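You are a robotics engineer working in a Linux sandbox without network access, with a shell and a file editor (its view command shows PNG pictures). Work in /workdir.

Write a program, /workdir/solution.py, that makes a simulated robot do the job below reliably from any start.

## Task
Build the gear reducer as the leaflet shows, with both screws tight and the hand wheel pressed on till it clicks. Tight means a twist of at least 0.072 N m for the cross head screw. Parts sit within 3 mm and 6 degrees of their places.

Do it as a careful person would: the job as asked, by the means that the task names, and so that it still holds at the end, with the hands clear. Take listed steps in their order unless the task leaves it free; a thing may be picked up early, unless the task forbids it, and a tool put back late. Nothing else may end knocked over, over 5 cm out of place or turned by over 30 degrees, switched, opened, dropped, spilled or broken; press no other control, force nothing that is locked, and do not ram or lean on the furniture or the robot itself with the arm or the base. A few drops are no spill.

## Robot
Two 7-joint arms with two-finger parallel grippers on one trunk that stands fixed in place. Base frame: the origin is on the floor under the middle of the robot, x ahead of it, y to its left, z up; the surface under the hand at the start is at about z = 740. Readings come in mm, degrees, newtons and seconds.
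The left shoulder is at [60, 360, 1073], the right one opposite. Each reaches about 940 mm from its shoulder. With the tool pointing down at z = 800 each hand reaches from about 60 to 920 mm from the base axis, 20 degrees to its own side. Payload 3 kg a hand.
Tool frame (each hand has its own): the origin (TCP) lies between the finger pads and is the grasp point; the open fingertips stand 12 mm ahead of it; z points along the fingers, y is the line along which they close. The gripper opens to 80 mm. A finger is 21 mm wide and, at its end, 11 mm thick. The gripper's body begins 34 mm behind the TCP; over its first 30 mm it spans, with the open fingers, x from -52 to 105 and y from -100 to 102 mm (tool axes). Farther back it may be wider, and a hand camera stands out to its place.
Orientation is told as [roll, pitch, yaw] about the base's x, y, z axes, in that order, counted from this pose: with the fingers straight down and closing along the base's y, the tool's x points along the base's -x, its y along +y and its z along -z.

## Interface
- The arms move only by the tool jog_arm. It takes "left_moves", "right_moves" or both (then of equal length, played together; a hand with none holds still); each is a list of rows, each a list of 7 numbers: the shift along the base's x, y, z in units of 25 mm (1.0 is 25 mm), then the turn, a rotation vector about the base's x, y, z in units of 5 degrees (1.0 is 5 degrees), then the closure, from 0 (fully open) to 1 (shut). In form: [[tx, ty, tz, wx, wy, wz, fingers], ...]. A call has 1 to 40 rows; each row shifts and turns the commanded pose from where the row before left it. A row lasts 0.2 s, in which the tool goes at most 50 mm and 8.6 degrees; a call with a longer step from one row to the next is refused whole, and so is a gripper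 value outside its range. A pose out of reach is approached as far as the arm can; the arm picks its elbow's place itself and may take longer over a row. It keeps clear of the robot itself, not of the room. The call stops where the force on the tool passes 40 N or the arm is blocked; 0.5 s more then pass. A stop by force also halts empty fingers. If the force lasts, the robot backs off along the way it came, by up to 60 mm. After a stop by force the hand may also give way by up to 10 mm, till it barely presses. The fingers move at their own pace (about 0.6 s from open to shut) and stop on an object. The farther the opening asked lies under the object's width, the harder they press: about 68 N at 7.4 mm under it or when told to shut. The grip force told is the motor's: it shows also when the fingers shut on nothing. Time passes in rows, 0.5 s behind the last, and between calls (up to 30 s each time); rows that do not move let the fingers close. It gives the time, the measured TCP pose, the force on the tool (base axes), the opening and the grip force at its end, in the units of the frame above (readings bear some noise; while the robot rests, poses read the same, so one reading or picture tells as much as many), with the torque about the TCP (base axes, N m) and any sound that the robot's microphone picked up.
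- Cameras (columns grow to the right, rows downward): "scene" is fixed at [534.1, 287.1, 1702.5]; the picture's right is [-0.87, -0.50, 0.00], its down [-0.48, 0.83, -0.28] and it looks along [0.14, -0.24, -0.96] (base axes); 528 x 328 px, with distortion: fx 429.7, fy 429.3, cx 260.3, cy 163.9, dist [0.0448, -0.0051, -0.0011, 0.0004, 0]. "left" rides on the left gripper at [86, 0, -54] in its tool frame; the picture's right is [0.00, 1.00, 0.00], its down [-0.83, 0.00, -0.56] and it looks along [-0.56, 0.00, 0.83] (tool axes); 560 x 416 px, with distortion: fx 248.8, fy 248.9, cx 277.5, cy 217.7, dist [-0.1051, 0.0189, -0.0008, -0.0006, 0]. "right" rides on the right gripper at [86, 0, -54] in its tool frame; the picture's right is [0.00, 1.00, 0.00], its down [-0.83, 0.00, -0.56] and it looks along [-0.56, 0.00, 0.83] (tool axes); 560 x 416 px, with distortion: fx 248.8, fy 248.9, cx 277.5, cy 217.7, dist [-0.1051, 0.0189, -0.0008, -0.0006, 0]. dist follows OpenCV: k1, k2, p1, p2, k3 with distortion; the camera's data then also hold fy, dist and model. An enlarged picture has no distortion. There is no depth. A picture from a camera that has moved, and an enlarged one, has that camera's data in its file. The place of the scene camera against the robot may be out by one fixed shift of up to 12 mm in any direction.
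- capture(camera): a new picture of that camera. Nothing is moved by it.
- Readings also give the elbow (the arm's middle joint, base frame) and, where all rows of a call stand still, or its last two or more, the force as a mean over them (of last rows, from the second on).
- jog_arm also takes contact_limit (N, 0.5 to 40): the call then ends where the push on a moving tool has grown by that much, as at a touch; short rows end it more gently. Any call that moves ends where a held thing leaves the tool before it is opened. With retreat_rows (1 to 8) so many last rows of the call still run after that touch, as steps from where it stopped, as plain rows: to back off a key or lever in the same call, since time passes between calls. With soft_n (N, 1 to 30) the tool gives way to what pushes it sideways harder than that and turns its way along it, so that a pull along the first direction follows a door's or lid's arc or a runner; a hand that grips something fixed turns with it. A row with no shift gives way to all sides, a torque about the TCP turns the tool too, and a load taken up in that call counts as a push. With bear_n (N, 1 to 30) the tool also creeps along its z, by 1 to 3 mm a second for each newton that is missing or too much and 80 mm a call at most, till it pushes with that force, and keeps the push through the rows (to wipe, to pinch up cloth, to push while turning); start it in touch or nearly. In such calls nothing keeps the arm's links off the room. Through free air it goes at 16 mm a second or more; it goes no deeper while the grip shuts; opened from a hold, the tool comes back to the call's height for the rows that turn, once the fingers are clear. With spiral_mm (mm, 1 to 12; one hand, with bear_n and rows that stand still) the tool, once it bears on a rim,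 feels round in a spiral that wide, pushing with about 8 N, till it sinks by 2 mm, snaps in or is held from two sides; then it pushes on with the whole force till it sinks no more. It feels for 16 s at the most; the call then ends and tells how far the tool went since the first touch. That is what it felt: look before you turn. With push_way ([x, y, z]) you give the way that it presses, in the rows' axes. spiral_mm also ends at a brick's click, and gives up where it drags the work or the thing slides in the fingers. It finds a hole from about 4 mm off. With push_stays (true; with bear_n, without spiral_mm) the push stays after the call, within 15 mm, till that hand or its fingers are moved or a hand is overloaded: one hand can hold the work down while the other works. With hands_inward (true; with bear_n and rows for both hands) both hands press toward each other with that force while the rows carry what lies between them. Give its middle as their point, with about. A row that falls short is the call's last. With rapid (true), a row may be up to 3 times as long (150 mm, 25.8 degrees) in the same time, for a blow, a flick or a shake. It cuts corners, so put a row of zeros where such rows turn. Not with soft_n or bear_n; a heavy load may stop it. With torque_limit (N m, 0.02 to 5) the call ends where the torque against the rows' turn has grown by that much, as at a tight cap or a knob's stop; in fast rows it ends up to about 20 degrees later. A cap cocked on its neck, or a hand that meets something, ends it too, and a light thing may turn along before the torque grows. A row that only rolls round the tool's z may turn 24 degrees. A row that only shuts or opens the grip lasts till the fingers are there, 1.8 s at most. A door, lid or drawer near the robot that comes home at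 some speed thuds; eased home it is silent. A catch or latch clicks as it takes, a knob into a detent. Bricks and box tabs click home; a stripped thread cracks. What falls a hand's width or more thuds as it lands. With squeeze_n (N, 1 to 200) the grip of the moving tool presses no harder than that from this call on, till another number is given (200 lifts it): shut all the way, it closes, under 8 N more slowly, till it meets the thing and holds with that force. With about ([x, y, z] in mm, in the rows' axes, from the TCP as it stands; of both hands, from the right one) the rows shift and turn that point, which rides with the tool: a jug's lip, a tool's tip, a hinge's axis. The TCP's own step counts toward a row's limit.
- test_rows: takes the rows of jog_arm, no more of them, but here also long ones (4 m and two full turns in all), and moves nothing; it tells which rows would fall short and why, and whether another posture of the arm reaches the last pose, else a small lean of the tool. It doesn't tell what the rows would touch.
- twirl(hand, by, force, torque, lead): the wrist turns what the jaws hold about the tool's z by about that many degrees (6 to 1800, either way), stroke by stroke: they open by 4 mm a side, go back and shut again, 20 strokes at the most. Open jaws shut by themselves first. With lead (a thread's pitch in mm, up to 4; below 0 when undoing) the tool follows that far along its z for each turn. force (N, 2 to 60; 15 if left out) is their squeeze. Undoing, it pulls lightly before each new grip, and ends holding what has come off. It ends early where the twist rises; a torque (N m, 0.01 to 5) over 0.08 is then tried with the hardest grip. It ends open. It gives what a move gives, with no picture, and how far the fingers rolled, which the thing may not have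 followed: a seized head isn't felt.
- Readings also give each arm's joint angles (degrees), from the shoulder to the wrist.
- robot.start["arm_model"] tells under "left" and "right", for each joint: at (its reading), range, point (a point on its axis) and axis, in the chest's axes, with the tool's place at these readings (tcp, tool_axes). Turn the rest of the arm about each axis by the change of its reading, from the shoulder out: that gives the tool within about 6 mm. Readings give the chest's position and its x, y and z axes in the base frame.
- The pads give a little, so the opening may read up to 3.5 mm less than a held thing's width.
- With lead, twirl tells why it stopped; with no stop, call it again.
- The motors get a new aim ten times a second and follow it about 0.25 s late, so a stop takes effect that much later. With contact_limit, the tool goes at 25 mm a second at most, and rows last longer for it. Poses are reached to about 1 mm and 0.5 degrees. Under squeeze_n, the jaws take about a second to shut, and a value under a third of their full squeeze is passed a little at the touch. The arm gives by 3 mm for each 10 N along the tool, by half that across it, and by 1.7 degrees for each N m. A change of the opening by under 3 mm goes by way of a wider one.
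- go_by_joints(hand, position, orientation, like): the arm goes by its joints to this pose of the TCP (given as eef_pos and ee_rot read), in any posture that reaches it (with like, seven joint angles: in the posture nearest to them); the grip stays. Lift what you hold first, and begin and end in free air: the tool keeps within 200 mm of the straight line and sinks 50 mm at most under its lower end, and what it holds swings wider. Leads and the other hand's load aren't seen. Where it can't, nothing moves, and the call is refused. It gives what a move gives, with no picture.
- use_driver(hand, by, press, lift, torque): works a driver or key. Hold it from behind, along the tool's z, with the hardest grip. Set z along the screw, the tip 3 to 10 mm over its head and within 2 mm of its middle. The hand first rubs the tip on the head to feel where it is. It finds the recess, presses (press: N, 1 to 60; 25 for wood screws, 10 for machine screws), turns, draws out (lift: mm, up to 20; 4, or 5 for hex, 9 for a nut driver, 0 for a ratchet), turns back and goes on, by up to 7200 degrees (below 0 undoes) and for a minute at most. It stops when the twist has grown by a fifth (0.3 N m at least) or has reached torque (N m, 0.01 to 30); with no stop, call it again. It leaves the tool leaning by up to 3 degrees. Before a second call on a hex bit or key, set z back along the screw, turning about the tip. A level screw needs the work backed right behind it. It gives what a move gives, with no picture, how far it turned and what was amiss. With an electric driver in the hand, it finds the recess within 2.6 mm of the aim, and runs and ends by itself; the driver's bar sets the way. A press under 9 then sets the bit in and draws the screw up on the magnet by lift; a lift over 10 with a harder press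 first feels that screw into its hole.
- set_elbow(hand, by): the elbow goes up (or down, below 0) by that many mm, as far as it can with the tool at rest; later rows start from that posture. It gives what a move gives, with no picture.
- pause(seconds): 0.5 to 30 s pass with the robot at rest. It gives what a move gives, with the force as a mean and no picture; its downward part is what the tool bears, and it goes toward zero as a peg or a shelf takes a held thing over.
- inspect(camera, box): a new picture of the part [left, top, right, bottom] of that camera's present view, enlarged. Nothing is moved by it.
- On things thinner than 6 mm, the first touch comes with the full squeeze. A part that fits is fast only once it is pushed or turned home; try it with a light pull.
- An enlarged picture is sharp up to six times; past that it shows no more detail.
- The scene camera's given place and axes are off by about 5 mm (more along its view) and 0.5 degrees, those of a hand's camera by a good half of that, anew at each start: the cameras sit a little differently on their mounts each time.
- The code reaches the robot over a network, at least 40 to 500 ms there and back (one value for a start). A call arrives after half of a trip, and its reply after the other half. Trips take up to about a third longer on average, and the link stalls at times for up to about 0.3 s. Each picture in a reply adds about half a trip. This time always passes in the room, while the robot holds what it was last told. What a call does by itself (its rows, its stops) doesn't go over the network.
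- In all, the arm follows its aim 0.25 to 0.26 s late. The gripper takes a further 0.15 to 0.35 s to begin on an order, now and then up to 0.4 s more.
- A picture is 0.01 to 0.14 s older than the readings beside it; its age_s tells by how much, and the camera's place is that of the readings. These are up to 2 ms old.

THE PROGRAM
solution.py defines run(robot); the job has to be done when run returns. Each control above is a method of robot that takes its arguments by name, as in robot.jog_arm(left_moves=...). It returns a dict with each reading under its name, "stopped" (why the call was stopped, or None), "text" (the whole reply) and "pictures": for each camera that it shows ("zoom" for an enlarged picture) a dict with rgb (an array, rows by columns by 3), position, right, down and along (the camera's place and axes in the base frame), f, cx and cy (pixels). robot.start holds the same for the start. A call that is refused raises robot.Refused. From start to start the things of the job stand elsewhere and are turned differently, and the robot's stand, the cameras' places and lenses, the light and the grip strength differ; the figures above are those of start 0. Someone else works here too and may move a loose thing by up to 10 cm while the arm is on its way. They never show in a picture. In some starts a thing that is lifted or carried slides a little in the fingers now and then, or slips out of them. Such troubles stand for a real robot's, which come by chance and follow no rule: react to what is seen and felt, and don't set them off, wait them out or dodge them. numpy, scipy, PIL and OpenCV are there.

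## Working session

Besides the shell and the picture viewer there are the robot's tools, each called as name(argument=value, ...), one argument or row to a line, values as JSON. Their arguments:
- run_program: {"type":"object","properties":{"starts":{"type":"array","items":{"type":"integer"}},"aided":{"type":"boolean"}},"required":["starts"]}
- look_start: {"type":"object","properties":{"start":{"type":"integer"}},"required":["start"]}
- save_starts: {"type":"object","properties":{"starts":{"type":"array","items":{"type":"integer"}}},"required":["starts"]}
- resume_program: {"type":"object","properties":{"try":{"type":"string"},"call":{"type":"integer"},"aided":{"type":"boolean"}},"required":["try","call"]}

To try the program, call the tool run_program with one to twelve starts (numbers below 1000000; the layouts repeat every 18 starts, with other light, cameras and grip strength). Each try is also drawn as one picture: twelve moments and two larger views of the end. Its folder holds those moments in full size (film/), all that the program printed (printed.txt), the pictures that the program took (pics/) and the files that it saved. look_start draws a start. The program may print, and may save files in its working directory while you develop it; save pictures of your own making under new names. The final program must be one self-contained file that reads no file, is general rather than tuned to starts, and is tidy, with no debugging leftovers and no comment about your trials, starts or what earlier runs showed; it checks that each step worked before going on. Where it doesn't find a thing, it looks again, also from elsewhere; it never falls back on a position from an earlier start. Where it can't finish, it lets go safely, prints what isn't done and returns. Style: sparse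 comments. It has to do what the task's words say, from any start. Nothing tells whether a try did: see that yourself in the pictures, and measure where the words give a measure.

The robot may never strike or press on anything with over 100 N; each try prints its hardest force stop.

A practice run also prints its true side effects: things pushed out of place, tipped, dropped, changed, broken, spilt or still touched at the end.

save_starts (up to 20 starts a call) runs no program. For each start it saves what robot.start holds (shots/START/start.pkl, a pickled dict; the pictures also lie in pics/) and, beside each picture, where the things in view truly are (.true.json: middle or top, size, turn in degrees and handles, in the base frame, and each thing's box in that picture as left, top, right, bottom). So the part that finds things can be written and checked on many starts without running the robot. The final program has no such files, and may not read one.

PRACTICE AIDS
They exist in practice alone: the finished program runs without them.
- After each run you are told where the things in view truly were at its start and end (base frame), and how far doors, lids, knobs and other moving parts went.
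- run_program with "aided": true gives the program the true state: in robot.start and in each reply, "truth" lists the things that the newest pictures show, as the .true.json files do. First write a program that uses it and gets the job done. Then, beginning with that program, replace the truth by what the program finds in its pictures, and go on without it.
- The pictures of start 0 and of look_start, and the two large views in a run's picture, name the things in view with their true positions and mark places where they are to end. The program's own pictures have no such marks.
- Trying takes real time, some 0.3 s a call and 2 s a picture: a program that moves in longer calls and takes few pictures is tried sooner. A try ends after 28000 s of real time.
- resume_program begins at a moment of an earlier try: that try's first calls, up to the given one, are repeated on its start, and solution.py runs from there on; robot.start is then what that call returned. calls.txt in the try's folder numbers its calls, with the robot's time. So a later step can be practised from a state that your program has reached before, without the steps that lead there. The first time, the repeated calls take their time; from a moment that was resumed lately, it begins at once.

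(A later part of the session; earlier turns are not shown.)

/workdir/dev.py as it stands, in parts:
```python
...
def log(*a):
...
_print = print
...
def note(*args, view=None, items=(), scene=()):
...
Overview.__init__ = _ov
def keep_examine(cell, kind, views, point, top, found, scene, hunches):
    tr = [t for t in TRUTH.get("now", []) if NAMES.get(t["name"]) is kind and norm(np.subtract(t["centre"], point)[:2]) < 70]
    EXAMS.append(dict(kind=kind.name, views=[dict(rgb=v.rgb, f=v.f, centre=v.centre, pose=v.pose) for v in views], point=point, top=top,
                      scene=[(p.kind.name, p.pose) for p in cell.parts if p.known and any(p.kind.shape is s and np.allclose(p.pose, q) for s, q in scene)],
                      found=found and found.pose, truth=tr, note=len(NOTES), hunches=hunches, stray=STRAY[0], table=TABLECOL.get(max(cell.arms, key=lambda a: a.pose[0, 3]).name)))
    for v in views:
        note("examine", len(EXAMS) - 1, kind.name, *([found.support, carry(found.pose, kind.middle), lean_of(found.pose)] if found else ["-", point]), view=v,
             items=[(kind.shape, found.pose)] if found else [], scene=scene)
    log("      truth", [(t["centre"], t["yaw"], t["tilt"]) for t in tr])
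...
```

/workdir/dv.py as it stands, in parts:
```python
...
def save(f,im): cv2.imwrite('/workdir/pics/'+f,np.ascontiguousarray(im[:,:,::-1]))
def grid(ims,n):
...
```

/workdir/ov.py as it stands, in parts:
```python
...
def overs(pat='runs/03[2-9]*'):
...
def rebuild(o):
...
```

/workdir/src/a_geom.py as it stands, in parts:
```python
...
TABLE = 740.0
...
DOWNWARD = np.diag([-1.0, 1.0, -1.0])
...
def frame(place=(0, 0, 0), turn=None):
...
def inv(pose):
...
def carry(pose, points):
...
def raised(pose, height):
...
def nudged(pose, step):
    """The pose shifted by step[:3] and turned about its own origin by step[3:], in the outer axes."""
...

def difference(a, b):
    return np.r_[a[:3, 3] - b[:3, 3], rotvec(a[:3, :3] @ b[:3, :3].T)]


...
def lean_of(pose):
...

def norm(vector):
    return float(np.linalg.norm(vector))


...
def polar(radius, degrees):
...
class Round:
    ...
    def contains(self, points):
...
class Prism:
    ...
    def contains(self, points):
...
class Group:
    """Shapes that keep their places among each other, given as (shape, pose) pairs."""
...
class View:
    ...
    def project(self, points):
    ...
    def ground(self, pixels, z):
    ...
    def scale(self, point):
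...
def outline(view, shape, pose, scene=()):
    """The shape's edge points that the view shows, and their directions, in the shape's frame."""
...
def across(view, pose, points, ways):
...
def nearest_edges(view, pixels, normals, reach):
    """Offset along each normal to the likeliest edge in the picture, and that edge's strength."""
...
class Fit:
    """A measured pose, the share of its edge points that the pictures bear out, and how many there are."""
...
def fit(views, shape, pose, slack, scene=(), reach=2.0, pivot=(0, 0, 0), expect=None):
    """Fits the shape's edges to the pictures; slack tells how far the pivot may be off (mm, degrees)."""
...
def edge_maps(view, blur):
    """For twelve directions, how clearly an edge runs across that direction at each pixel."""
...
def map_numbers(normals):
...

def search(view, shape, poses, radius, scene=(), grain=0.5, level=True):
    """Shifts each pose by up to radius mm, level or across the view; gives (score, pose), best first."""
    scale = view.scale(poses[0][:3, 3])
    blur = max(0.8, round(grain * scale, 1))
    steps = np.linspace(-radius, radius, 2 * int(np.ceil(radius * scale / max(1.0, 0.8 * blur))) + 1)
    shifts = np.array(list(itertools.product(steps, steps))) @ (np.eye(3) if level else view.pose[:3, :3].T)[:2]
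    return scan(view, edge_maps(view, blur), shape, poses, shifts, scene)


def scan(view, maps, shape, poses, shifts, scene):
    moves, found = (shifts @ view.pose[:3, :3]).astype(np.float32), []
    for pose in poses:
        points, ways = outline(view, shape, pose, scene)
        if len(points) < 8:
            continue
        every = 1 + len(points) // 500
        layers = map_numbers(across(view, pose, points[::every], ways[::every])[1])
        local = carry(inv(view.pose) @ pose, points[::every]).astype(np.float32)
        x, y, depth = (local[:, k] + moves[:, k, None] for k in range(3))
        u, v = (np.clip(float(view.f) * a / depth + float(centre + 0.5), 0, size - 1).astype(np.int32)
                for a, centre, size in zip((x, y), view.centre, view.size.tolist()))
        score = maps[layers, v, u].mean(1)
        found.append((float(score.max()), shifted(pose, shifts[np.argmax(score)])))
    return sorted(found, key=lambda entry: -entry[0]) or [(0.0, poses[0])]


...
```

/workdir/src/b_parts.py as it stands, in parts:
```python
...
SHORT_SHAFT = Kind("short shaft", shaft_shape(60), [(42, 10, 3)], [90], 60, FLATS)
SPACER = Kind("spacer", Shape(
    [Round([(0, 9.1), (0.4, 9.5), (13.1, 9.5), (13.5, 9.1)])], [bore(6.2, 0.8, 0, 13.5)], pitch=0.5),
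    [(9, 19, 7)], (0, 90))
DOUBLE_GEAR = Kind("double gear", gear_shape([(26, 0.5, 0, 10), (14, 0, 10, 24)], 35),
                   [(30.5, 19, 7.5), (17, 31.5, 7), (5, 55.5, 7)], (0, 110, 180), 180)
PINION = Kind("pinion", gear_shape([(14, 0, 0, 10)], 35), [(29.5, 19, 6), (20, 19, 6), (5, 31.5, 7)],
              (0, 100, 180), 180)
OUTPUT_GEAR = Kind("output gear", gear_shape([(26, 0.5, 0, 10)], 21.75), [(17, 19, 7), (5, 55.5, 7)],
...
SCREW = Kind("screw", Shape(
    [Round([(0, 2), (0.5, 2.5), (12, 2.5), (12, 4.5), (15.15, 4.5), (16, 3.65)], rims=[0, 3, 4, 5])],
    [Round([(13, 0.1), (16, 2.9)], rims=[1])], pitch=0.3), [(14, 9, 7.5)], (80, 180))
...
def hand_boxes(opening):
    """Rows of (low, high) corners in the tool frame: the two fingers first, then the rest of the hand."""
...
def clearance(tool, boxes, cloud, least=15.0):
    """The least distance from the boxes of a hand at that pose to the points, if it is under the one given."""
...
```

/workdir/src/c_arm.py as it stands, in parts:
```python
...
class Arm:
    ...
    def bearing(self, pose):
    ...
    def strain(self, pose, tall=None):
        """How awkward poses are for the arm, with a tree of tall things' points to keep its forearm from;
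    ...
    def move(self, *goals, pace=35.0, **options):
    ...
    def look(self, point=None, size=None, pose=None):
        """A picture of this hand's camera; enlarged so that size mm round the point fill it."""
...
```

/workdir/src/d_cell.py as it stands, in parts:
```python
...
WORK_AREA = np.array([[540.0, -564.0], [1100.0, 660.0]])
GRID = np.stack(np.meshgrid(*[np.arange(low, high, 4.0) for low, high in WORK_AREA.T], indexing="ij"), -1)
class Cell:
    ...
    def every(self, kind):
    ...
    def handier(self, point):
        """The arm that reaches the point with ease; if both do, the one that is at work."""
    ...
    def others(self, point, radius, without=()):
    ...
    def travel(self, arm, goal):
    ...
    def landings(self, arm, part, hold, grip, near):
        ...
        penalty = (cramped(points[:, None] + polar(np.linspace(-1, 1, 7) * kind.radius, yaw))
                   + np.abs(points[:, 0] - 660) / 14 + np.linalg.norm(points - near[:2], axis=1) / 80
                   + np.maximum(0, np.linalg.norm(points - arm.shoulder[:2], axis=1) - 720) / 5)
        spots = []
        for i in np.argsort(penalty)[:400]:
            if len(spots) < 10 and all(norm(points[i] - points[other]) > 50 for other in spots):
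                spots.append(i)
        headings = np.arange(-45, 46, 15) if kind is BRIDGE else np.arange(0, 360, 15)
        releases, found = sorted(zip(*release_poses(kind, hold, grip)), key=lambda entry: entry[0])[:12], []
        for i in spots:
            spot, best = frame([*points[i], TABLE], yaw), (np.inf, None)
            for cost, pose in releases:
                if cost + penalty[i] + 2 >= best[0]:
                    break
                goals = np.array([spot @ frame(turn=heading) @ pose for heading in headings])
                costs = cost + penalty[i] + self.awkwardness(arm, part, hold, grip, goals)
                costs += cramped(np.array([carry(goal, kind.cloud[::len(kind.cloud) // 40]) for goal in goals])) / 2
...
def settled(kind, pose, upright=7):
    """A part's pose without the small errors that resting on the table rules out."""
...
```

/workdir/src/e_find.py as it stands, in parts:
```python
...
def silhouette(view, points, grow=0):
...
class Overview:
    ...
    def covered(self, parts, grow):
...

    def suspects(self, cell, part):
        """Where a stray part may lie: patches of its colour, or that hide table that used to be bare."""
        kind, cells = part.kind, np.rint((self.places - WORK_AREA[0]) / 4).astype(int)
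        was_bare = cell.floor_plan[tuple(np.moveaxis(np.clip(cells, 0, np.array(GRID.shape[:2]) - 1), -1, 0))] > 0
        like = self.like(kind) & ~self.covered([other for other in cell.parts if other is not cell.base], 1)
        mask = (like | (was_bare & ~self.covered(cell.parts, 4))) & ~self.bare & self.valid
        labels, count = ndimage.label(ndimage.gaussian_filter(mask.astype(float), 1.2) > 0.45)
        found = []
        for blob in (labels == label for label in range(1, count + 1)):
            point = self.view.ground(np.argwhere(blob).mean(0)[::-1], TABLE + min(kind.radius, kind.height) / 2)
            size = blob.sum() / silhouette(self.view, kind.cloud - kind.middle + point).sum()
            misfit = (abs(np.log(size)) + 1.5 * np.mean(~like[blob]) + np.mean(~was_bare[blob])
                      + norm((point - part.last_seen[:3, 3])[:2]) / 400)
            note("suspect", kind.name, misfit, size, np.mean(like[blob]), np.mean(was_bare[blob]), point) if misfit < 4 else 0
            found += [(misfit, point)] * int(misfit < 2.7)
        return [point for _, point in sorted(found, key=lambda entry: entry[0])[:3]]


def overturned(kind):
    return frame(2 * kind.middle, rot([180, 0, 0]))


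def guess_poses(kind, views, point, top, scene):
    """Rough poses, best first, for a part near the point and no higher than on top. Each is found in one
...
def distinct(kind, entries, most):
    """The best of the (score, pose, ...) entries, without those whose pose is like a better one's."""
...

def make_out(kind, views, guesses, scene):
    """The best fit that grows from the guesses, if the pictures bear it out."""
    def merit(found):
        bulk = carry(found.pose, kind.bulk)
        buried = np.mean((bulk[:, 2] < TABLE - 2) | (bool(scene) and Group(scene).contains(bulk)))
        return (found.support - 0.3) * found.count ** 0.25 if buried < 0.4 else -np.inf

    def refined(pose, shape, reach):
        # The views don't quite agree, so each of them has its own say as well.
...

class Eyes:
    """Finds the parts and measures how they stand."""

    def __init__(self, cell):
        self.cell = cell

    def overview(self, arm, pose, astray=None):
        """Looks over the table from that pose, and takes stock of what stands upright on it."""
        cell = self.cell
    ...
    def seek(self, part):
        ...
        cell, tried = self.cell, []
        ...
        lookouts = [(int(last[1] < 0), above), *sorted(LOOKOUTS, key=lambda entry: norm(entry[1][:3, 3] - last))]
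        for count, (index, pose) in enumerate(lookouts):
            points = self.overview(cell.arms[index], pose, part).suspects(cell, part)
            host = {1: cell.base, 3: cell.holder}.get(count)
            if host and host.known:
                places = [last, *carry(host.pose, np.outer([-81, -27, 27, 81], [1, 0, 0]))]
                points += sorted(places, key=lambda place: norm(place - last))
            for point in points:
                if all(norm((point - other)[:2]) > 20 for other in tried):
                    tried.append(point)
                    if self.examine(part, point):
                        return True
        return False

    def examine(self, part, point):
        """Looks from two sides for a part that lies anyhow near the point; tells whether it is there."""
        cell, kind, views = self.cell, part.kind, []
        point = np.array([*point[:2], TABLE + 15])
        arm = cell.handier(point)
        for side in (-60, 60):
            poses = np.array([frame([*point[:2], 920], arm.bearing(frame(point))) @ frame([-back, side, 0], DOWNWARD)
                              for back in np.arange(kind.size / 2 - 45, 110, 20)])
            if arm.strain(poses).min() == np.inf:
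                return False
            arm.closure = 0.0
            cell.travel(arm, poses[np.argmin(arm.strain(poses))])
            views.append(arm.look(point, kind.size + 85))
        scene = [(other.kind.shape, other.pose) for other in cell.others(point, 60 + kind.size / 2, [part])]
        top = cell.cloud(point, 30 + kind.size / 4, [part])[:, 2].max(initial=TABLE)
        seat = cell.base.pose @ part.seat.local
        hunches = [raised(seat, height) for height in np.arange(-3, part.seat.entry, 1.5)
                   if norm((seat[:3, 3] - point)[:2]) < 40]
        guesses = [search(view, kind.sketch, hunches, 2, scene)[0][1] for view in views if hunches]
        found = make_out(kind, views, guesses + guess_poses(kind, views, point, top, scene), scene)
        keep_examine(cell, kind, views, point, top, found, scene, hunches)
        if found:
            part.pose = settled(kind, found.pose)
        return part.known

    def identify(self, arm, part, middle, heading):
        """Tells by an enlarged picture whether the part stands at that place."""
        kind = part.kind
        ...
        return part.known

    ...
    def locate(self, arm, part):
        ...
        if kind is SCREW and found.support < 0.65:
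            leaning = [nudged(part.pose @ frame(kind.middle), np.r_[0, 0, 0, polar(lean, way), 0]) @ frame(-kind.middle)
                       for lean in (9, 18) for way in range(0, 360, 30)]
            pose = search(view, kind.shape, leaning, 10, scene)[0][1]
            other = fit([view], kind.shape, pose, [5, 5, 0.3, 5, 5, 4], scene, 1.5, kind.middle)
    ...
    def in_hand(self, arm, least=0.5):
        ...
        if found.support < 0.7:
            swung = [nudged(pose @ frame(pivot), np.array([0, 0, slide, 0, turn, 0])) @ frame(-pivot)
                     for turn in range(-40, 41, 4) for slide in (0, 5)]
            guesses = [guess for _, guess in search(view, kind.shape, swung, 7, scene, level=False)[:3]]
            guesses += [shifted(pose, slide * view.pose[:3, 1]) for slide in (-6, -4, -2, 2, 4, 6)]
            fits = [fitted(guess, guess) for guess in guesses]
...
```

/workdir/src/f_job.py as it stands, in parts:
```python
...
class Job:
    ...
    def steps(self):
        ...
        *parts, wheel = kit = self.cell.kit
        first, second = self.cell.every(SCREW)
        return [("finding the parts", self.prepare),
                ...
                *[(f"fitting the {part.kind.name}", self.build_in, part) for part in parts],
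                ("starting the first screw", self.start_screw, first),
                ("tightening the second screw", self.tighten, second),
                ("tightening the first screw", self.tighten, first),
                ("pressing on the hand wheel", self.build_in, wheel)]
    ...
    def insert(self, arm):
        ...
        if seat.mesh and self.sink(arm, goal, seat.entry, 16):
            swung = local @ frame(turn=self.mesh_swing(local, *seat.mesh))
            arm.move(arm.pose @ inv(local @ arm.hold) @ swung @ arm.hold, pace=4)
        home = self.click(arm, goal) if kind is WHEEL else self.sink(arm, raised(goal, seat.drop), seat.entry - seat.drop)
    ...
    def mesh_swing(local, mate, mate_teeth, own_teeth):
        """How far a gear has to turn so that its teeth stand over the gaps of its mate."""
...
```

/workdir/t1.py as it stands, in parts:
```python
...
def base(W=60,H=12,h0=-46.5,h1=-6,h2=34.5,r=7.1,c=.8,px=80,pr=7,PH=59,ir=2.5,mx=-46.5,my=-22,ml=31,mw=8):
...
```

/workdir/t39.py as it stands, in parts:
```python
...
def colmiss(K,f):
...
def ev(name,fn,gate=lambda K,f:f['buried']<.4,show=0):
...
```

```bash
cd /workdir; cat > t40.py <<'E'
from t39 import *
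def sc2(f,ori=.1,pw=4,w=.1,mix=.5,vm=.5,tol=.5,st=.025):
    S=[]
    for v in f['v']:
        if v is None: S.append(0); continue
        h=((np.abs(v['off'])<tol*v['width'])&(v['st']>st)&(v['ori']>ori)).astype(float)
        d=(v['nr']@polar(1,np.arange(0,180,15)).T)**pw
        s=(h@d)/(d.sum(0)+w*v['full']*d.mean(0).mean())
        S.append(mix*s.min()+(1-mix)*s.mean())
    return vm*min(S)+(1-vm)*np.mean(S)
g0=lambda K,f:f['buried']<.4
gc=lambda K,f:g0(K,f) and colmiss(K,f)<1.5
ev('nocol',sc2,g0,1); ev('col',sc2,gc,1)
for kw in (dict(ori=0),dict(ori=-9),dict(ori=.2),dict(pw=2),dict(pw=8),dict(w=0),dict(w=.3),dict(mix=1),dict(mix=1,pw=2),dict(mix=1,pw=8),dict(vm=0),dict(vm=1),dict(tol=1),dict(tol=.3),dict(st=.015),dict(st=.05),dict(tol=9,st=-1),dict(mix=1,vm=0),dict(mix=1,vm=0,ori=-9)):
    ev(str(kw)[:38],lambda f:sc2(f,**kw),g0)
E
python3 t40.py
```

```text
nocol                                  T [0.17 0.36 0.46 0.48 0.51 0.53 0.54] F [0.42 0.38 0.37 0.36 0.36 0.35 0.35] (np.int64(4), np.float64(0.42)) 5.9
    [('g32s5e10', 'double gear'), ('g32s6e15', 'screw'), ('g32s4e6', 'short shaft'), ('g32s4e12', 'screw'), ('g32s6e4', 'short shaft'), ('g32s4e3', 'input shaft'), ('g32s4e14', 'screw')] 
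    [('n32s5e3spacer', 'spacer'), ('n32s5e8short shaft', 'short shaft'), ('n32s5e5short shaft', 'short shaft'), ('g34s206e9', 'screw'), ('n32s4e14bush', 'bush'), ('n32s6e9screw', 'screw'), ('g34s206e4', 'screw'), ('n32s6e4screw', 'screw')]
col                                    T [0.17 0.36 0.46 0.48 0.51 0.53 0.54] F [0.38 0.37 0.36 0.35 0.35 0.35 0.33] (np.int64(4), np.float64(0.39)) 5.7
    [('g32s5e10', 'double gear'), ('g32s6e15', 'screw'), ('g32s4e6', 'short shaft'), ('g32s4e12', 'screw'), ('g32s6e4', 'short shaft'), ('g32s4e3', 'input shaft'), ('g32s4e14', 'screw')] 
    [('n32s5e8short shaft', 'short shaft'), ('n32s5e5short shaft', 'short shaft'), ('g34s206e9', 'screw'), ('n32s6e9screw', 'screw'), ('g34s206e4', 'screw'), ('n32s6e4screw', 'screw'), ('g34s206e15', 'screw'), ('g34s206e26', 'screw')]
{'ori': 0}                             T [0.21 0.37 0.48 0.5  0.55 0.55 0.56] F [0.43 0.41 0.4  0.38 0.38 0.37 0.37] (np.int64(4), np.float64(0.44)) 5.6
{'ori': -9}                            T [0.37 0.46 0.54 0.54 0.58 0.62 0.63] F [0.58 0.49 0.48 0.48 0.47 0.45 0.42] (np.int64(5), np.float64(0.5)) 4.6
{'ori': 0.2}                           T [0.14 0.32 0.43 0.45 0.48 0.48 0.51] F [0.39 0.36 0.35 0.35 0.33 0.33 0.32] (np.int64(4), np.float64(0.4)) 6.2
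{'pw': 2}                              T [0.17 0.36 0.47 0.5  0.53 0.54 0.55] F [0.44 0.4  0.39 0.38 0.38 0.38 0.37] (np.int64(4), np.float64(0.44)) 5.8
{'pw': 8}                              T [0.16 0.33 0.43 0.46 0.47 0.51 0.52] F [0.39 0.35 0.34 0.33 0.32 0.32 0.31] (np.int64(4), np.float64(0.39)) 6.3
{'w': 0}                               T [0.19 0.39 0.53 0.54 0.58 0.59 0.61] F [0.49 0.44 0.43 0.43 0.43 0.42 0.42] (np.int64(4), np.float64(0.49)) 5.3
{'w': 0.3}                             T [0.14 0.3  0.36 0.4  0.42 0.43 0.43] F [0.32 0.3  0.3  0.29 0.28 0.27 0.26] (np.int64(4), np.float64(0.33)) 6.4
{'mix': 1}                             T [0.15 0.3  0.4  0.43 0.43 0.44 0.44] F [0.37 0.34 0.31 0.3  0.3  0.3  0.3 ] (np.int64(4), np.float64(0.37)) 5.5
{'mix': 1, 'pw': 2}                    T [0.16 0.3  0.42 0.44 0.45 0.46 0.47] F [0.4  0.34 0.33 0.33 0.32 0.31 0.31] (np.int64(4), np.float64(0.41)) 5.3
{'mix': 1, 'pw': 8}                    T [0.14 0.26 0.34 0.38 0.41 0.41 0.42] F [0.31 0.29 0.28 0.27 0.27 0.27 0.26] (np.int64(4), np.float64(0.32)) 6.3
{'vm': 0}                              T [0.17 0.38 0.49 0.53 0.54 0.55 0.58] F [0.44 0.43 0.4  0.38 0.38 0.38 0.37] (np.int64(4), np.float64(0.44)) 5.5
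{'vm': 1}                              T [0.17 0.33 0.39 0.44 0.46 0.51 0.53] F [0.4  0.36 0.35 0.35 0.34 0.34 0.33] (np.int64(5), np.float64(0.36)) 6.1
{'tol': 1}                             T [0.26 0.5  0.54 0.57 0.62 0.62 0.62] F [0.57 0.56 0.51 0.47 0.47 0.46 0.46] (np.int64(5), np.float64(0.48)) 4.5
{'tol': 0.3}                           T [0.12 0.25 0.35 0.37 0.39 0.42 0.43] F [0.31 0.31 0.29 0.28 0.28 0.28 0.27] (np.int64(4), np.float64(0.32)) 7.2
{'st': 0.015}                          T [0.18 0.36 0.48 0.49 0.51 0.53 0.54] F [0.43 0.39 0.39 0.38 0.37 0.36 0.35] (np.int64(4), np.float64(0.43)) 5.5
{'st': 0.05}                           T [0.14 0.33 0.45 0.47 0.49 0.5  0.5 ] F [0.38 0.36 0.36 0.35 0.35 0.34 0.32] (np.int64(4), np.float64(0.39)) 6.0
{'tol': 9, 'st': -1}                   T [0.32 0.57 0.6  0.62 0.63 0.63 0.65] F [0.77 0.71 0.68 0.67 0.67 0.67 0.64] (np.int64(17), np.float64(0.62)) 3.0
{'mix': 1, 'vm': 0}                    T [0.15 0.31 0.42 0.44 0.45 0.46 0.51] F [0.39 0.34 0.34 0.33 0.33 0.33 0.32] (np.int64(4), np.float64(0.4)) 5.0
{'mix': 1, 'vm': 0, 'ori': -9}         T [0.37 0.4  0.54 0.58 0.61 0.62 0.62] F [0.57 0.46 0.45 0.44 0.42 0.41 0.41] (np.int64(5), np.float64(0.46)) 4.4
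```

```bash
cd /workdir; cat > t41.py <<'E'
from t39 import *
exec(open('t40.py').read().split('g0=')[0].split('\n',1)[1])
for name,fn in (('merit',lambda f:(f['sup']-.3)*f['count']**.25),('cred',sc2),('cred*n',lambda f:sc2(f)*f['count']**.15)):
    out=[]
    for r in R:
        L=[f for f in r['L'] if f['buried']<.4]
        if r['true'] is None or not any(f['ok'] for f in L): 
            if r['true'] is not None and name=='merit': M._print('no ok fit',r['key'],r['kind'],[(round(sc2(f),2),round(lean_of(f['pose'])),f['near']) for f in sorted(L,key=sc2)[::-1][:3]])
            continue
        t=max(fn(f) for f in L if f['ok']); x=max([(fn(f),f['near'],round(lean_of(f['pose']))) for f in L if not f['ok']] or [(0,0,0)])
        out.append((round(t/max(x[0],1e-3),2),r['key'],r['kind'],*x[1:]))
    M._print(name,*sorted(out)[:8],sep='\n   ') if 0 else M._print(name,[tuple(map(str,o)) for o in sorted(out)[:8]])
E
python3 t41.py
```

```text
no ok fit g34s206e11 screw [(np.float64(0.33), 17, True), (np.float64(0.29), 161, True), (np.float64(0.23), 148, True)]
no ok fit g34s206e0 screw [(np.float64(0.41), 24, True), (np.float64(0.37), 17, True), (np.float64(0.37), 23, True)]
merit [('0.89', 'g32s4e2', 'bush', 'False', '1'), ('1.0', 'g32s5e10', 'double gear', 'False', '140'), ('1.08', 'g32s6e8', 'output gear', 'False', '180'), ('1.13', 'g32s4e10', 'output gear', 'False', '180'), ('1.19', 'g33s209e0', 'output gear', 'False', '180'), ('1.2', 'g32s3e0', 'bush', 'True', '1'), ('1.3', 'g32s4e3', 'input shaft', 'False', '125'), ('1.33', 'g32s4e11', 'bridge', 'True', '144')]
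cred [('0.94', 'g32s5e10', 'double gear', 'False', '149'), ('0.96', 'g32s4e2', 'bush', 'False', '1'), ('1.01', 'g32s6e8', 'output gear', 'False', '180'), ('1.05', 'g32s4e10', 'output gear', 'False', '170'), ('1.09', 'g33s209e0', 'output gear', 'False', '180'), ('1.11', 'g32s3e0', 'bush', 'True', '2'), ('1.13', 'g33s200e0', 'hand wheel', 'True', '179'), ('1.16', 'g32s4e16', 'hand wheel', 'True', '179')]
cred*n [('0.95', 'g32s5e10', 'double gear', 'False', '149'), ('0.98', 'g32s4e2', 'bush', 'False', '1'), ('1.06', 'g32s6e8', 'output gear', 'False', '180'), ('1.09', 'g32s4e10', 'output gear', 'False', '170'), ('1.13', 'g32s3e0', 'bush', 'True', '2'), ('1.14', 'g33s209e0', 'output gear', 'False', '180'), ('1.15', 'g33s200e0', 'hand wheel', 'True', '179'), ('1.18', 'g32s4e16', 'hand wheel', 'True', '179')]
```

```bash
cd /workdir; cat > t42.py <<'E'
from ov import *
ims=[]
for o in overs():
    if o['id'] not in sys.argv[1:]: continue
    over,cell,part=rebuild(o); c=np.array(o['truth']['centre']); px=over.view.project(c).astype(int)
    light=over.colour[...,0].astype(np.float32)
    busy=np.sqrt(cv2.GaussianBlur((light-cv2.GaussianBlur(light,(0,0),2))**2,(0,0),1.5))
    cells = np.rint((over.places - WORK_AREA[0]) / 4).astype(int)
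    was = cell.floor_plan[tuple(np.moveaxis(np.clip(cells, 0, np.array(GRID.shape[:2]) - 1), -1, 0))] > 0
    free=was&over.valid&~over.covered(cell.parts,4)
    a=over.view.rgb.copy(); cv2.circle(a,tuple(px.tolist()),18,(255,0,255),1)
    b=np.dstack([np.clip(busy*255/0.05,0,255)]*3); b[~free]=b[~free]*[0.3,0.1,0.1]+[40,0,0]; b=b.astype(np.uint8); cv2.circle(b,tuple(px.tolist()),18,(255,0,255),1)
    M._print(o['id'],busy[px[1]-5:px[1]+6,px[0]-5:px[0]+6].max(),np.percentile(busy[free],[50,90,99]))
    ims+=[a,b]
save('a.png',grid(ims,2))
E
python3 t42.py 32s4o12 32s6o15 32s6o4
```

```text
32s4o12 0.19624047 [0.   0.01 0.07]
32s6o4 0.065057635 [0.   0.   0.03]
32s6o15 0.18410824 [0.   0.01 0.07]
```

View /workdir/pics/a.png

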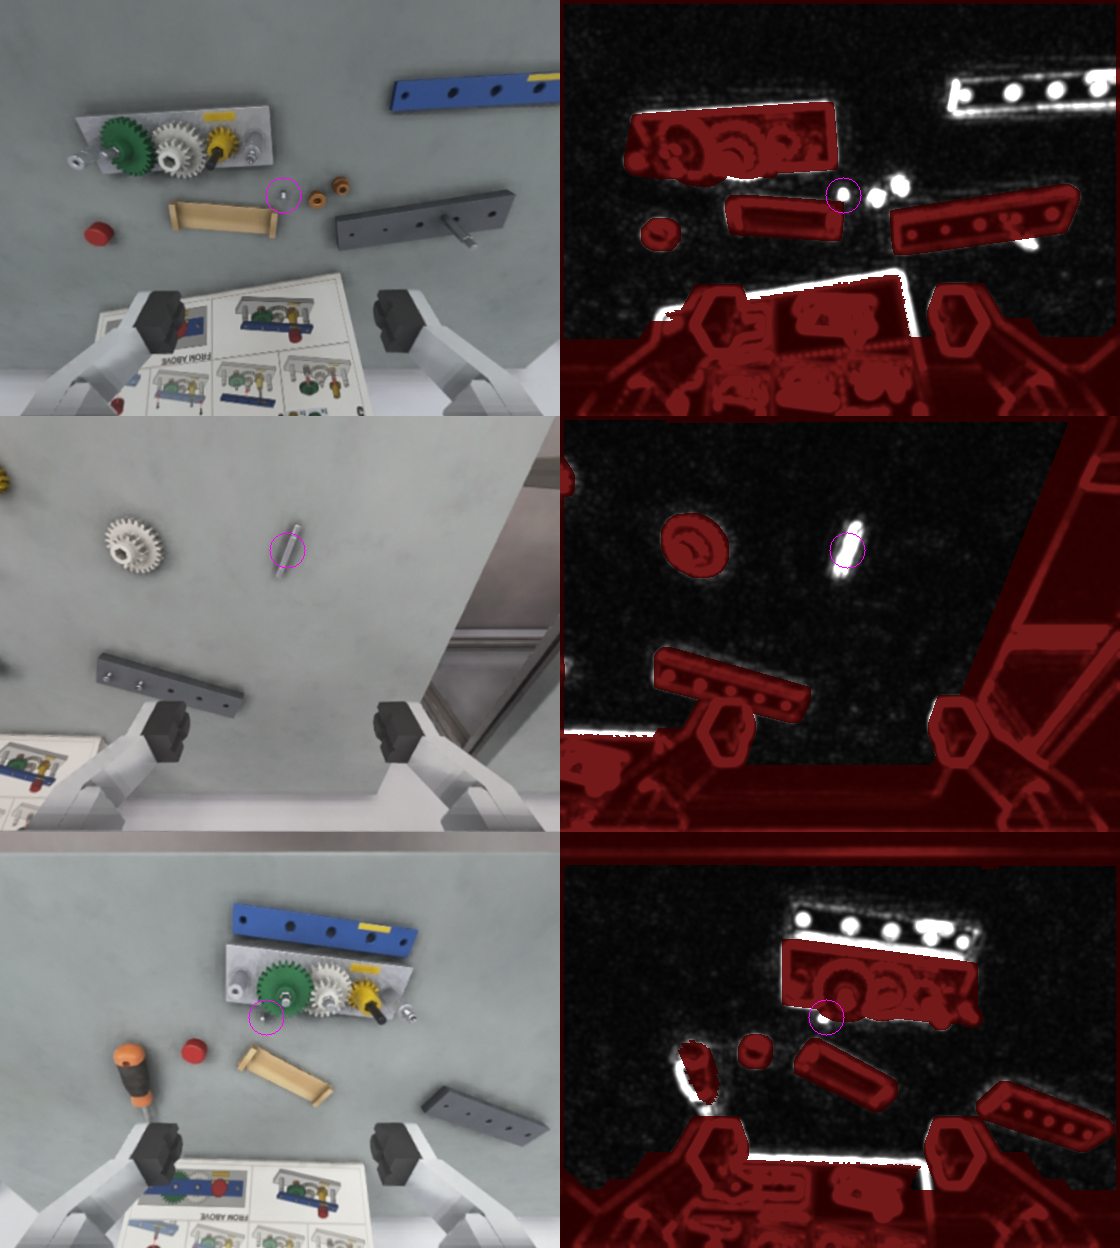

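```bash
cd /workdir; cat > edit.py <<'E'
def sub(f, a, b):
    s = open('src/'+f).read(); assert s.count(a) == 1, (f, a, s.count(a)); open('src/'+f, 'w').write(s.replace(a, b))
def between(f, a, b, new):
    s = open('src/'+f).read(); assert s.count(a) == 1, (f, a, s.count(a)); i = s.index(a); j = s.index(b, i + len(a)) if b else len(s)
    open('src/'+f, 'w').write(s[:i] + new + s[j:])
E
python3 - <<'E'
from edit import *
sub('b_parts.py', '(0, 110, 180), 180)', '(0, 126, 180), 180)')
sub('b_parts.py', '(0, 100, 180), 180)', '(0, 105, 180), 180)')
sub('a_geom.py', '''def search(view''', '''def credence(view, shape, pose, scene):
    """How well the picture bears out the shape's edges of every direction, not those of just one."""
    points, ways = outline(view, shape, pose, scene)
    if len(points) < 8:
        return 0.0
    pixels, normals = across(view, pose, points, ways)
    offset, strength = nearest_edges(view, pixels, normals, max(2.0, 0.3 * view.scale(pose[:3, 3])))
    u, v = np.rint(pixels).astype(int).T
    met = (np.abs(offset) < max(1.0, 0.15 * view.scale(pose[:3, 3]))) & (strength > 0.025)
    met &= edge_maps(view, 1.0)[map_numbers(normals), v, u] > 0.1
    weights = (normals @ polar(1, np.arange(12) * 15).T) ** 4
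    shares = met @ weights / (weights.sum(0) + 0.04 * len(outline(view, shape, pose)[0]))
    return (shares.min() + shares.mean()) / 2


def search(view''')
sub('a_geom.py', '''def difference(a, b):''', '''def swung(pose, pivot, turn):
    """The pose turned about a point of its own, by a rotation vector in the outer axes."""
    return nudged(pose @ frame(pivot), np.r_[0, 0, 0, turn]) @ frame(-pivot)


def difference(a, b):''')
between('e_find.py', '            leaning = [nudged', '            pose = search(view, kind.shape, leaning', '''            leaning = [swung(part.pose, kind.middle, [*polar(lean, way), 0])
                       for lean in (9, 18) for way in range(0, 360, 30)]
''')
between('e_find.py', '            swung = [nudged', '            guesses += [shifted', '''            swings = [raised(swung(pose, pivot, [0, turn, 0]), slide) for turn in range(-40, 41, 4) for slide in (0, 5)]
            guesses = [guess for _, guess in search(view, kind.shape, swings, 7, scene, level=False)[:3]]
''')
sub('f_job.py', '''            swung = local @ frame(turn=self.mesh_swing(local, *seat.mesh))
            arm.move(arm.pose @ inv(local @ arm.hold) @ swung @ arm.hold, pace=4)''', '''            arm.move(arm.pose @ inv(arm.hold) @ frame(turn=self.mesh_swing(local, *seat.mesh)) @ arm.hold, pace=4)''')

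between('e_find.py', '    def suspects(', 'def overturned', '''    def suspects(self, cell, part):
        """Where a stray part may lie, as (misfit, point): patches of its colour, or that hide table that used
        to be bare. Steel shows by its glints alone."""
        kind, cells = part.kind, np.rint((self.places - WORK_AREA[0]) / 4).astype(int)
        was_bare = cell.floor_plan[tuple(np.moveaxis(np.clip(cells, 0, np.array(GRID.shape[:2]) - 1), -1, 0))] > 0
        was_bare &= ~self.covered(cell.parts, 4)
        light = self.colour[..., 0]
        glints = ndimage.gaussian_filter((light - ndimage.gaussian_filter(light, 2)) ** 2, 1.5) > 0.04 ** 2
        like = self.like(kind) & ~self.covered([other for other in cell.parts if other is not cell.base], 1)
        mask = (((like | was_bare) & ~self.bare) | (was_bare & glints)) & self.valid
        labels, count = ndimage.label(ndimage.gaussian_filter(mask.astype(float), 1.2) > 0.45)
        found = []
        for blob in (labels == label for label in range(1, count + 1)):
            point = self.view.ground(np.argwhere(blob).mean(0)[::-1], TABLE + min(kind.radius, kind.height) / 2)
            size = blob.sum() / silhouette(self.view, kind.cloud - kind.middle + point, 1).sum()
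            misfit = (abs(np.log(size)) + 1.5 * np.mean(~like[blob]) + np.mean(~was_bare[blob])
                      + norm((point - part.last_seen[:3, 3])[:2]) / 400)
            note("suspect", kind.name, misfit, size, np.mean(like[blob]), np.mean(was_bare[blob]), point) if misfit < 3.2 else 0
            found += [(misfit, point)] * int(misfit < 2.7)
        return sorted(found, key=first)[:3]


''')
between('e_find.py', 'def make_out(', 'class Eyes', '''def variants(kind, pose):
    """Guesses round a pose that is nearly right."""
    swings = [swung(pose, kind.middle, [*polar(16, way), 0]) for way in range(0, 360, 60)]
    return [pose, raised(pose, -5), raised(pose, 5), *swings, pose @ overturned(kind)]


def make_out(kind, views, guesses, scene):
    """The likeliest poses that grow from the guesses, as (credence, pose)."""
    def refined(pose):
        pose = fit(views, kind.sketch, pose, [4, 4, 4, 12, 12, 12], scene, 2 * kind.grain, kind.middle).pose
        pose = search(views[0], kind.shape, [pose @ frame(turn=turn) for turn in kind.turns], 1.5)[0][1]
        pose = fit(views, kind.shape, pose, [4, 4, 4, 10, 10, 10], scene, 2.0, kind.middle).pose
        # The views don't quite agree, so each of them has its own say as well.
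        fits = [fit([view], kind.shape, pose, [3, 3, 3, 2, 2, 2], scene, 1.5, kind.middle) for view in views]
        beliefs = [credence(view, kind.shape, found.pose, scene) for view, found in zip(views, fits)]
        belief, count = (min(beliefs) + np.mean(beliefs)) / 2, sum(found.count for found in fits)
        step = sum(difference(found.pose @ frame(kind.middle), pose @ frame(kind.middle)) for found in fits) / 4
        pose = nudged(pose @ frame(kind.middle), step) @ frame(-kind.middle)
        bulk = carry(pose, kind.bulk)
        buried = np.mean((bulk[:, 2] < TABLE - 3) | (bool(scene) and Group(scene).contains(bulk)))
        twin = any(shape is kind.shape and norm(difference(pose, other)[:3]) < 7 for shape, other in scene)
        merit = belief * count ** 0.2 * (1 - buried) * (1 + 0.1 * pose[2, 2] * (kind is SHORT_SHAFT))
        return merit, pose, belief * (buried < 0.4 and not twin)

    entries = [entry for entry in map(refined, guesses) if entry[2] > 0.28]
    if entries and kind is SHORT_SHAFT:
        entries.append(refined(max(entries, key=first)[1] @ overturned(kind)))
    note("made out", kind.name, [(round(float(m), 2), round(float(b), 2), round(lean_of(p))) for m, p, b in distinct(kind, entries, 4)])
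    return [(belief, pose @ overturned(kind) if kind is SPACER and pose[:3, 2] @ [-0.3, 0, 1] < 0 else pose)
            for _, pose, belief in distinct(kind, entries, 3)]


''')
between('e_find.py', '        for count, (index, pose) in enumerate(lookouts):', '    def identify(', '''        for count, (index, pose) in enumerate(lookouts):
            leads = [(1.6, last), *self.overview(cell.arms[index], pose, part).suspects(cell, part)]
            host = {1: cell.base, 3: cell.holder}.get(count)
            if host and host.known:
                places = carry(host.pose, np.outer([-81, -27, 27, 81], [1, 0, 0]))
                leads += [(2 + norm(place - last) / 200, place) for place in places]
            for _, point in sorted(leads, key=first):
                if all(norm((point - other)[:2]) > 20 for other in tried):
                    tried.append(point)
                    if self.examine(part, point):
                        return True
        return False

    def two_views(self, point, size, height, spread):
        """Enlarged pictures of the point from two sides, from that height or as little higher as there is room."""
        cell, views = self.cell, []
        arm, cloud = cell.handier(point), cell.cloud(point, 250)
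        arm.closure = 0.0
        lifts, backs = np.mgrid[height:935:15, 0:200:20].reshape(2, -1)
        for side in (-spread, spread):
            poses = np.array([frame([*point[:2], z], arm.bearing(frame(point))) @ frame([x, side, 0], DOWNWARD)
                              for z, x in zip(lifts, 45 - np.clip(size / 2 - 45, 0, 100) - backs)])
            costs = arm.strain(poses) + lifts / 20 + backs / 60
            free = (poses[i] for i in np.argsort(costs) if costs[i] < np.inf
                    and clearance(poses[i], hand_boxes(80), cloud) > 14)
            pose = next(free, None)
            if pose is None:
                return []
            cell.travel(arm, pose)
            views.append(arm.look(point, size))
        return views

    def examine(self, part, point):
        """Looks for a part that lies anyhow near the point, and in doubt again closely; tells whether it is there."""
        cell, kind = self.cell, part.kind
        point = np.array([*point[:2], TABLE + 15])
        views = self.two_views(point, kind.size + 85, 920, 60)
        if not views:
            return False
        scene = [(other.kind.shape, other.pose) for other in cell.others(point, 60 + kind.size / 2, [part])]
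        top = cell.cloud(point, 30 + kind.size / 4)[:, 2].max(initial=TABLE)
        seat = cell.base.pose @ part.seat.local
        hunches = [raised(seat, height) for height in np.arange(-3, part.seat.entry, 1.5)
                   if norm((seat[:3, 3] - point)[:2]) < 40]
        guesses = [search(view, kind.sketch, hunches, 2, scene)[0][1] for view in views if hunches]
        candidates = make_out(kind, views, guesses + guess_poses(kind, views, point, top, scene), scene)
        keep_examine(cell, kind, views, point, top, candidates[:1], scene, hunches)
        for belief, pose in candidates:
            if belief < 0.6 or kind is SCREW:
                middle = carry(pose, kind.middle)
                views = self.two_views(middle, kind.size + 20, middle[2] + kind.size / 2 + 30, 35)
                belief, pose = [*make_out(kind, views, variants(kind, pose) if views else [], scene), (0, None)][0]
                keep_examine(cell, kind, views, middle, top, [(belief, pose)] * int(belief > 0), scene, None)
            if belief > 0.44:
                part.pose = settled(kind, pose)
                return True
        return False

''')
sub('a_geom.py', '''def norm(vector):''', '''def first(entry):
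    return entry[0]


def norm(vector):''')
import re
for f in ('a_geom.py','d_cell.py','e_find.py'):
    s=open('src/'+f).read()
    s=s.replace('key=lambda entry: entry[0]','key=first').replace('key=lambda entry: -entry[0]','key=first, reverse=True')
    open('src/'+f,'w').write(s)
sub('f_job.py','first, second = self.cell.every(SCREW)','one, other = self.cell.every(SCREW)')
s=open('src/f_job.py').read().replace('screw, first)','screw, one)').replace('tighten, second)','tighten, other)').replace('tighten, first)','tighten, one)'); open('src/f_job.py','w').write(s)
s=open('dev.py').read()
s=s.replace('''def keep_examine(cell, kind, views, point, top, found, scene, hunches):
''','''def keep_examine(cell, kind, views, point, top, found, scene, hunches):
    found = Fit(found[0][1], found[0][0], 0) if found else None
''')
open('dev.py','w').write(s)
E
grep -n "first" src/*.py | grep -v "key=first" | cut -c1-170; ./build.sh exp0.py; python3 ov.py | cut -c1-100 | head -5
```

```text
src/a_geom.py:80:def first(entry):
src/a_geom.py:186:    first, second = (box[:, :, None] - points.T) / (ways.T + 1e-12)
src/a_geom.py:187:    return np.minimum(first, second).max(0).clip(RAY[0]), np.maximum(first, second).min(0).clip(max=RAY[-1])
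src/a_geom.py:406:    """Shifts each pose by up to radius mm, level or across the view; gives (score, pose), best first."""
src/b_parts.py:50:    the given tilts. Its first grip is the usual one; spins tells at which turns the pads fit, and how badly."""
src/b_parts.py:197:    """Rows of (low, high) corners in the tool frame: the two fingers first, then the rest of the hand."""
src/c_arm.py:99:        for first in range(0, len(poses), 40):
src/c_arm.py:100:            chain = [self.pose, *poses[first:first + 40]]
src/e_find.py:92:    """Rough poses, best first, for a part near the point and no higher than on top. Each is found in one
src/f_job.py:24:                ("starting the first screw", self.start_screw, one),
src/f_job.py:26:                ("tightening the first screw", self.tighten, one),Traceback (most recent call last):
  File "/workdir/ov.py", line 22, in <module>
    d=[round(norm((p-c)[:2])) for p in pts]; px=over.view.project(c)
                   ~^~
ValueError: setting an array element with a sequence. The requested array has an inhomogeneous shape after 1 dimensions. The detected shape was (2,) + inhomogeneous part.
```

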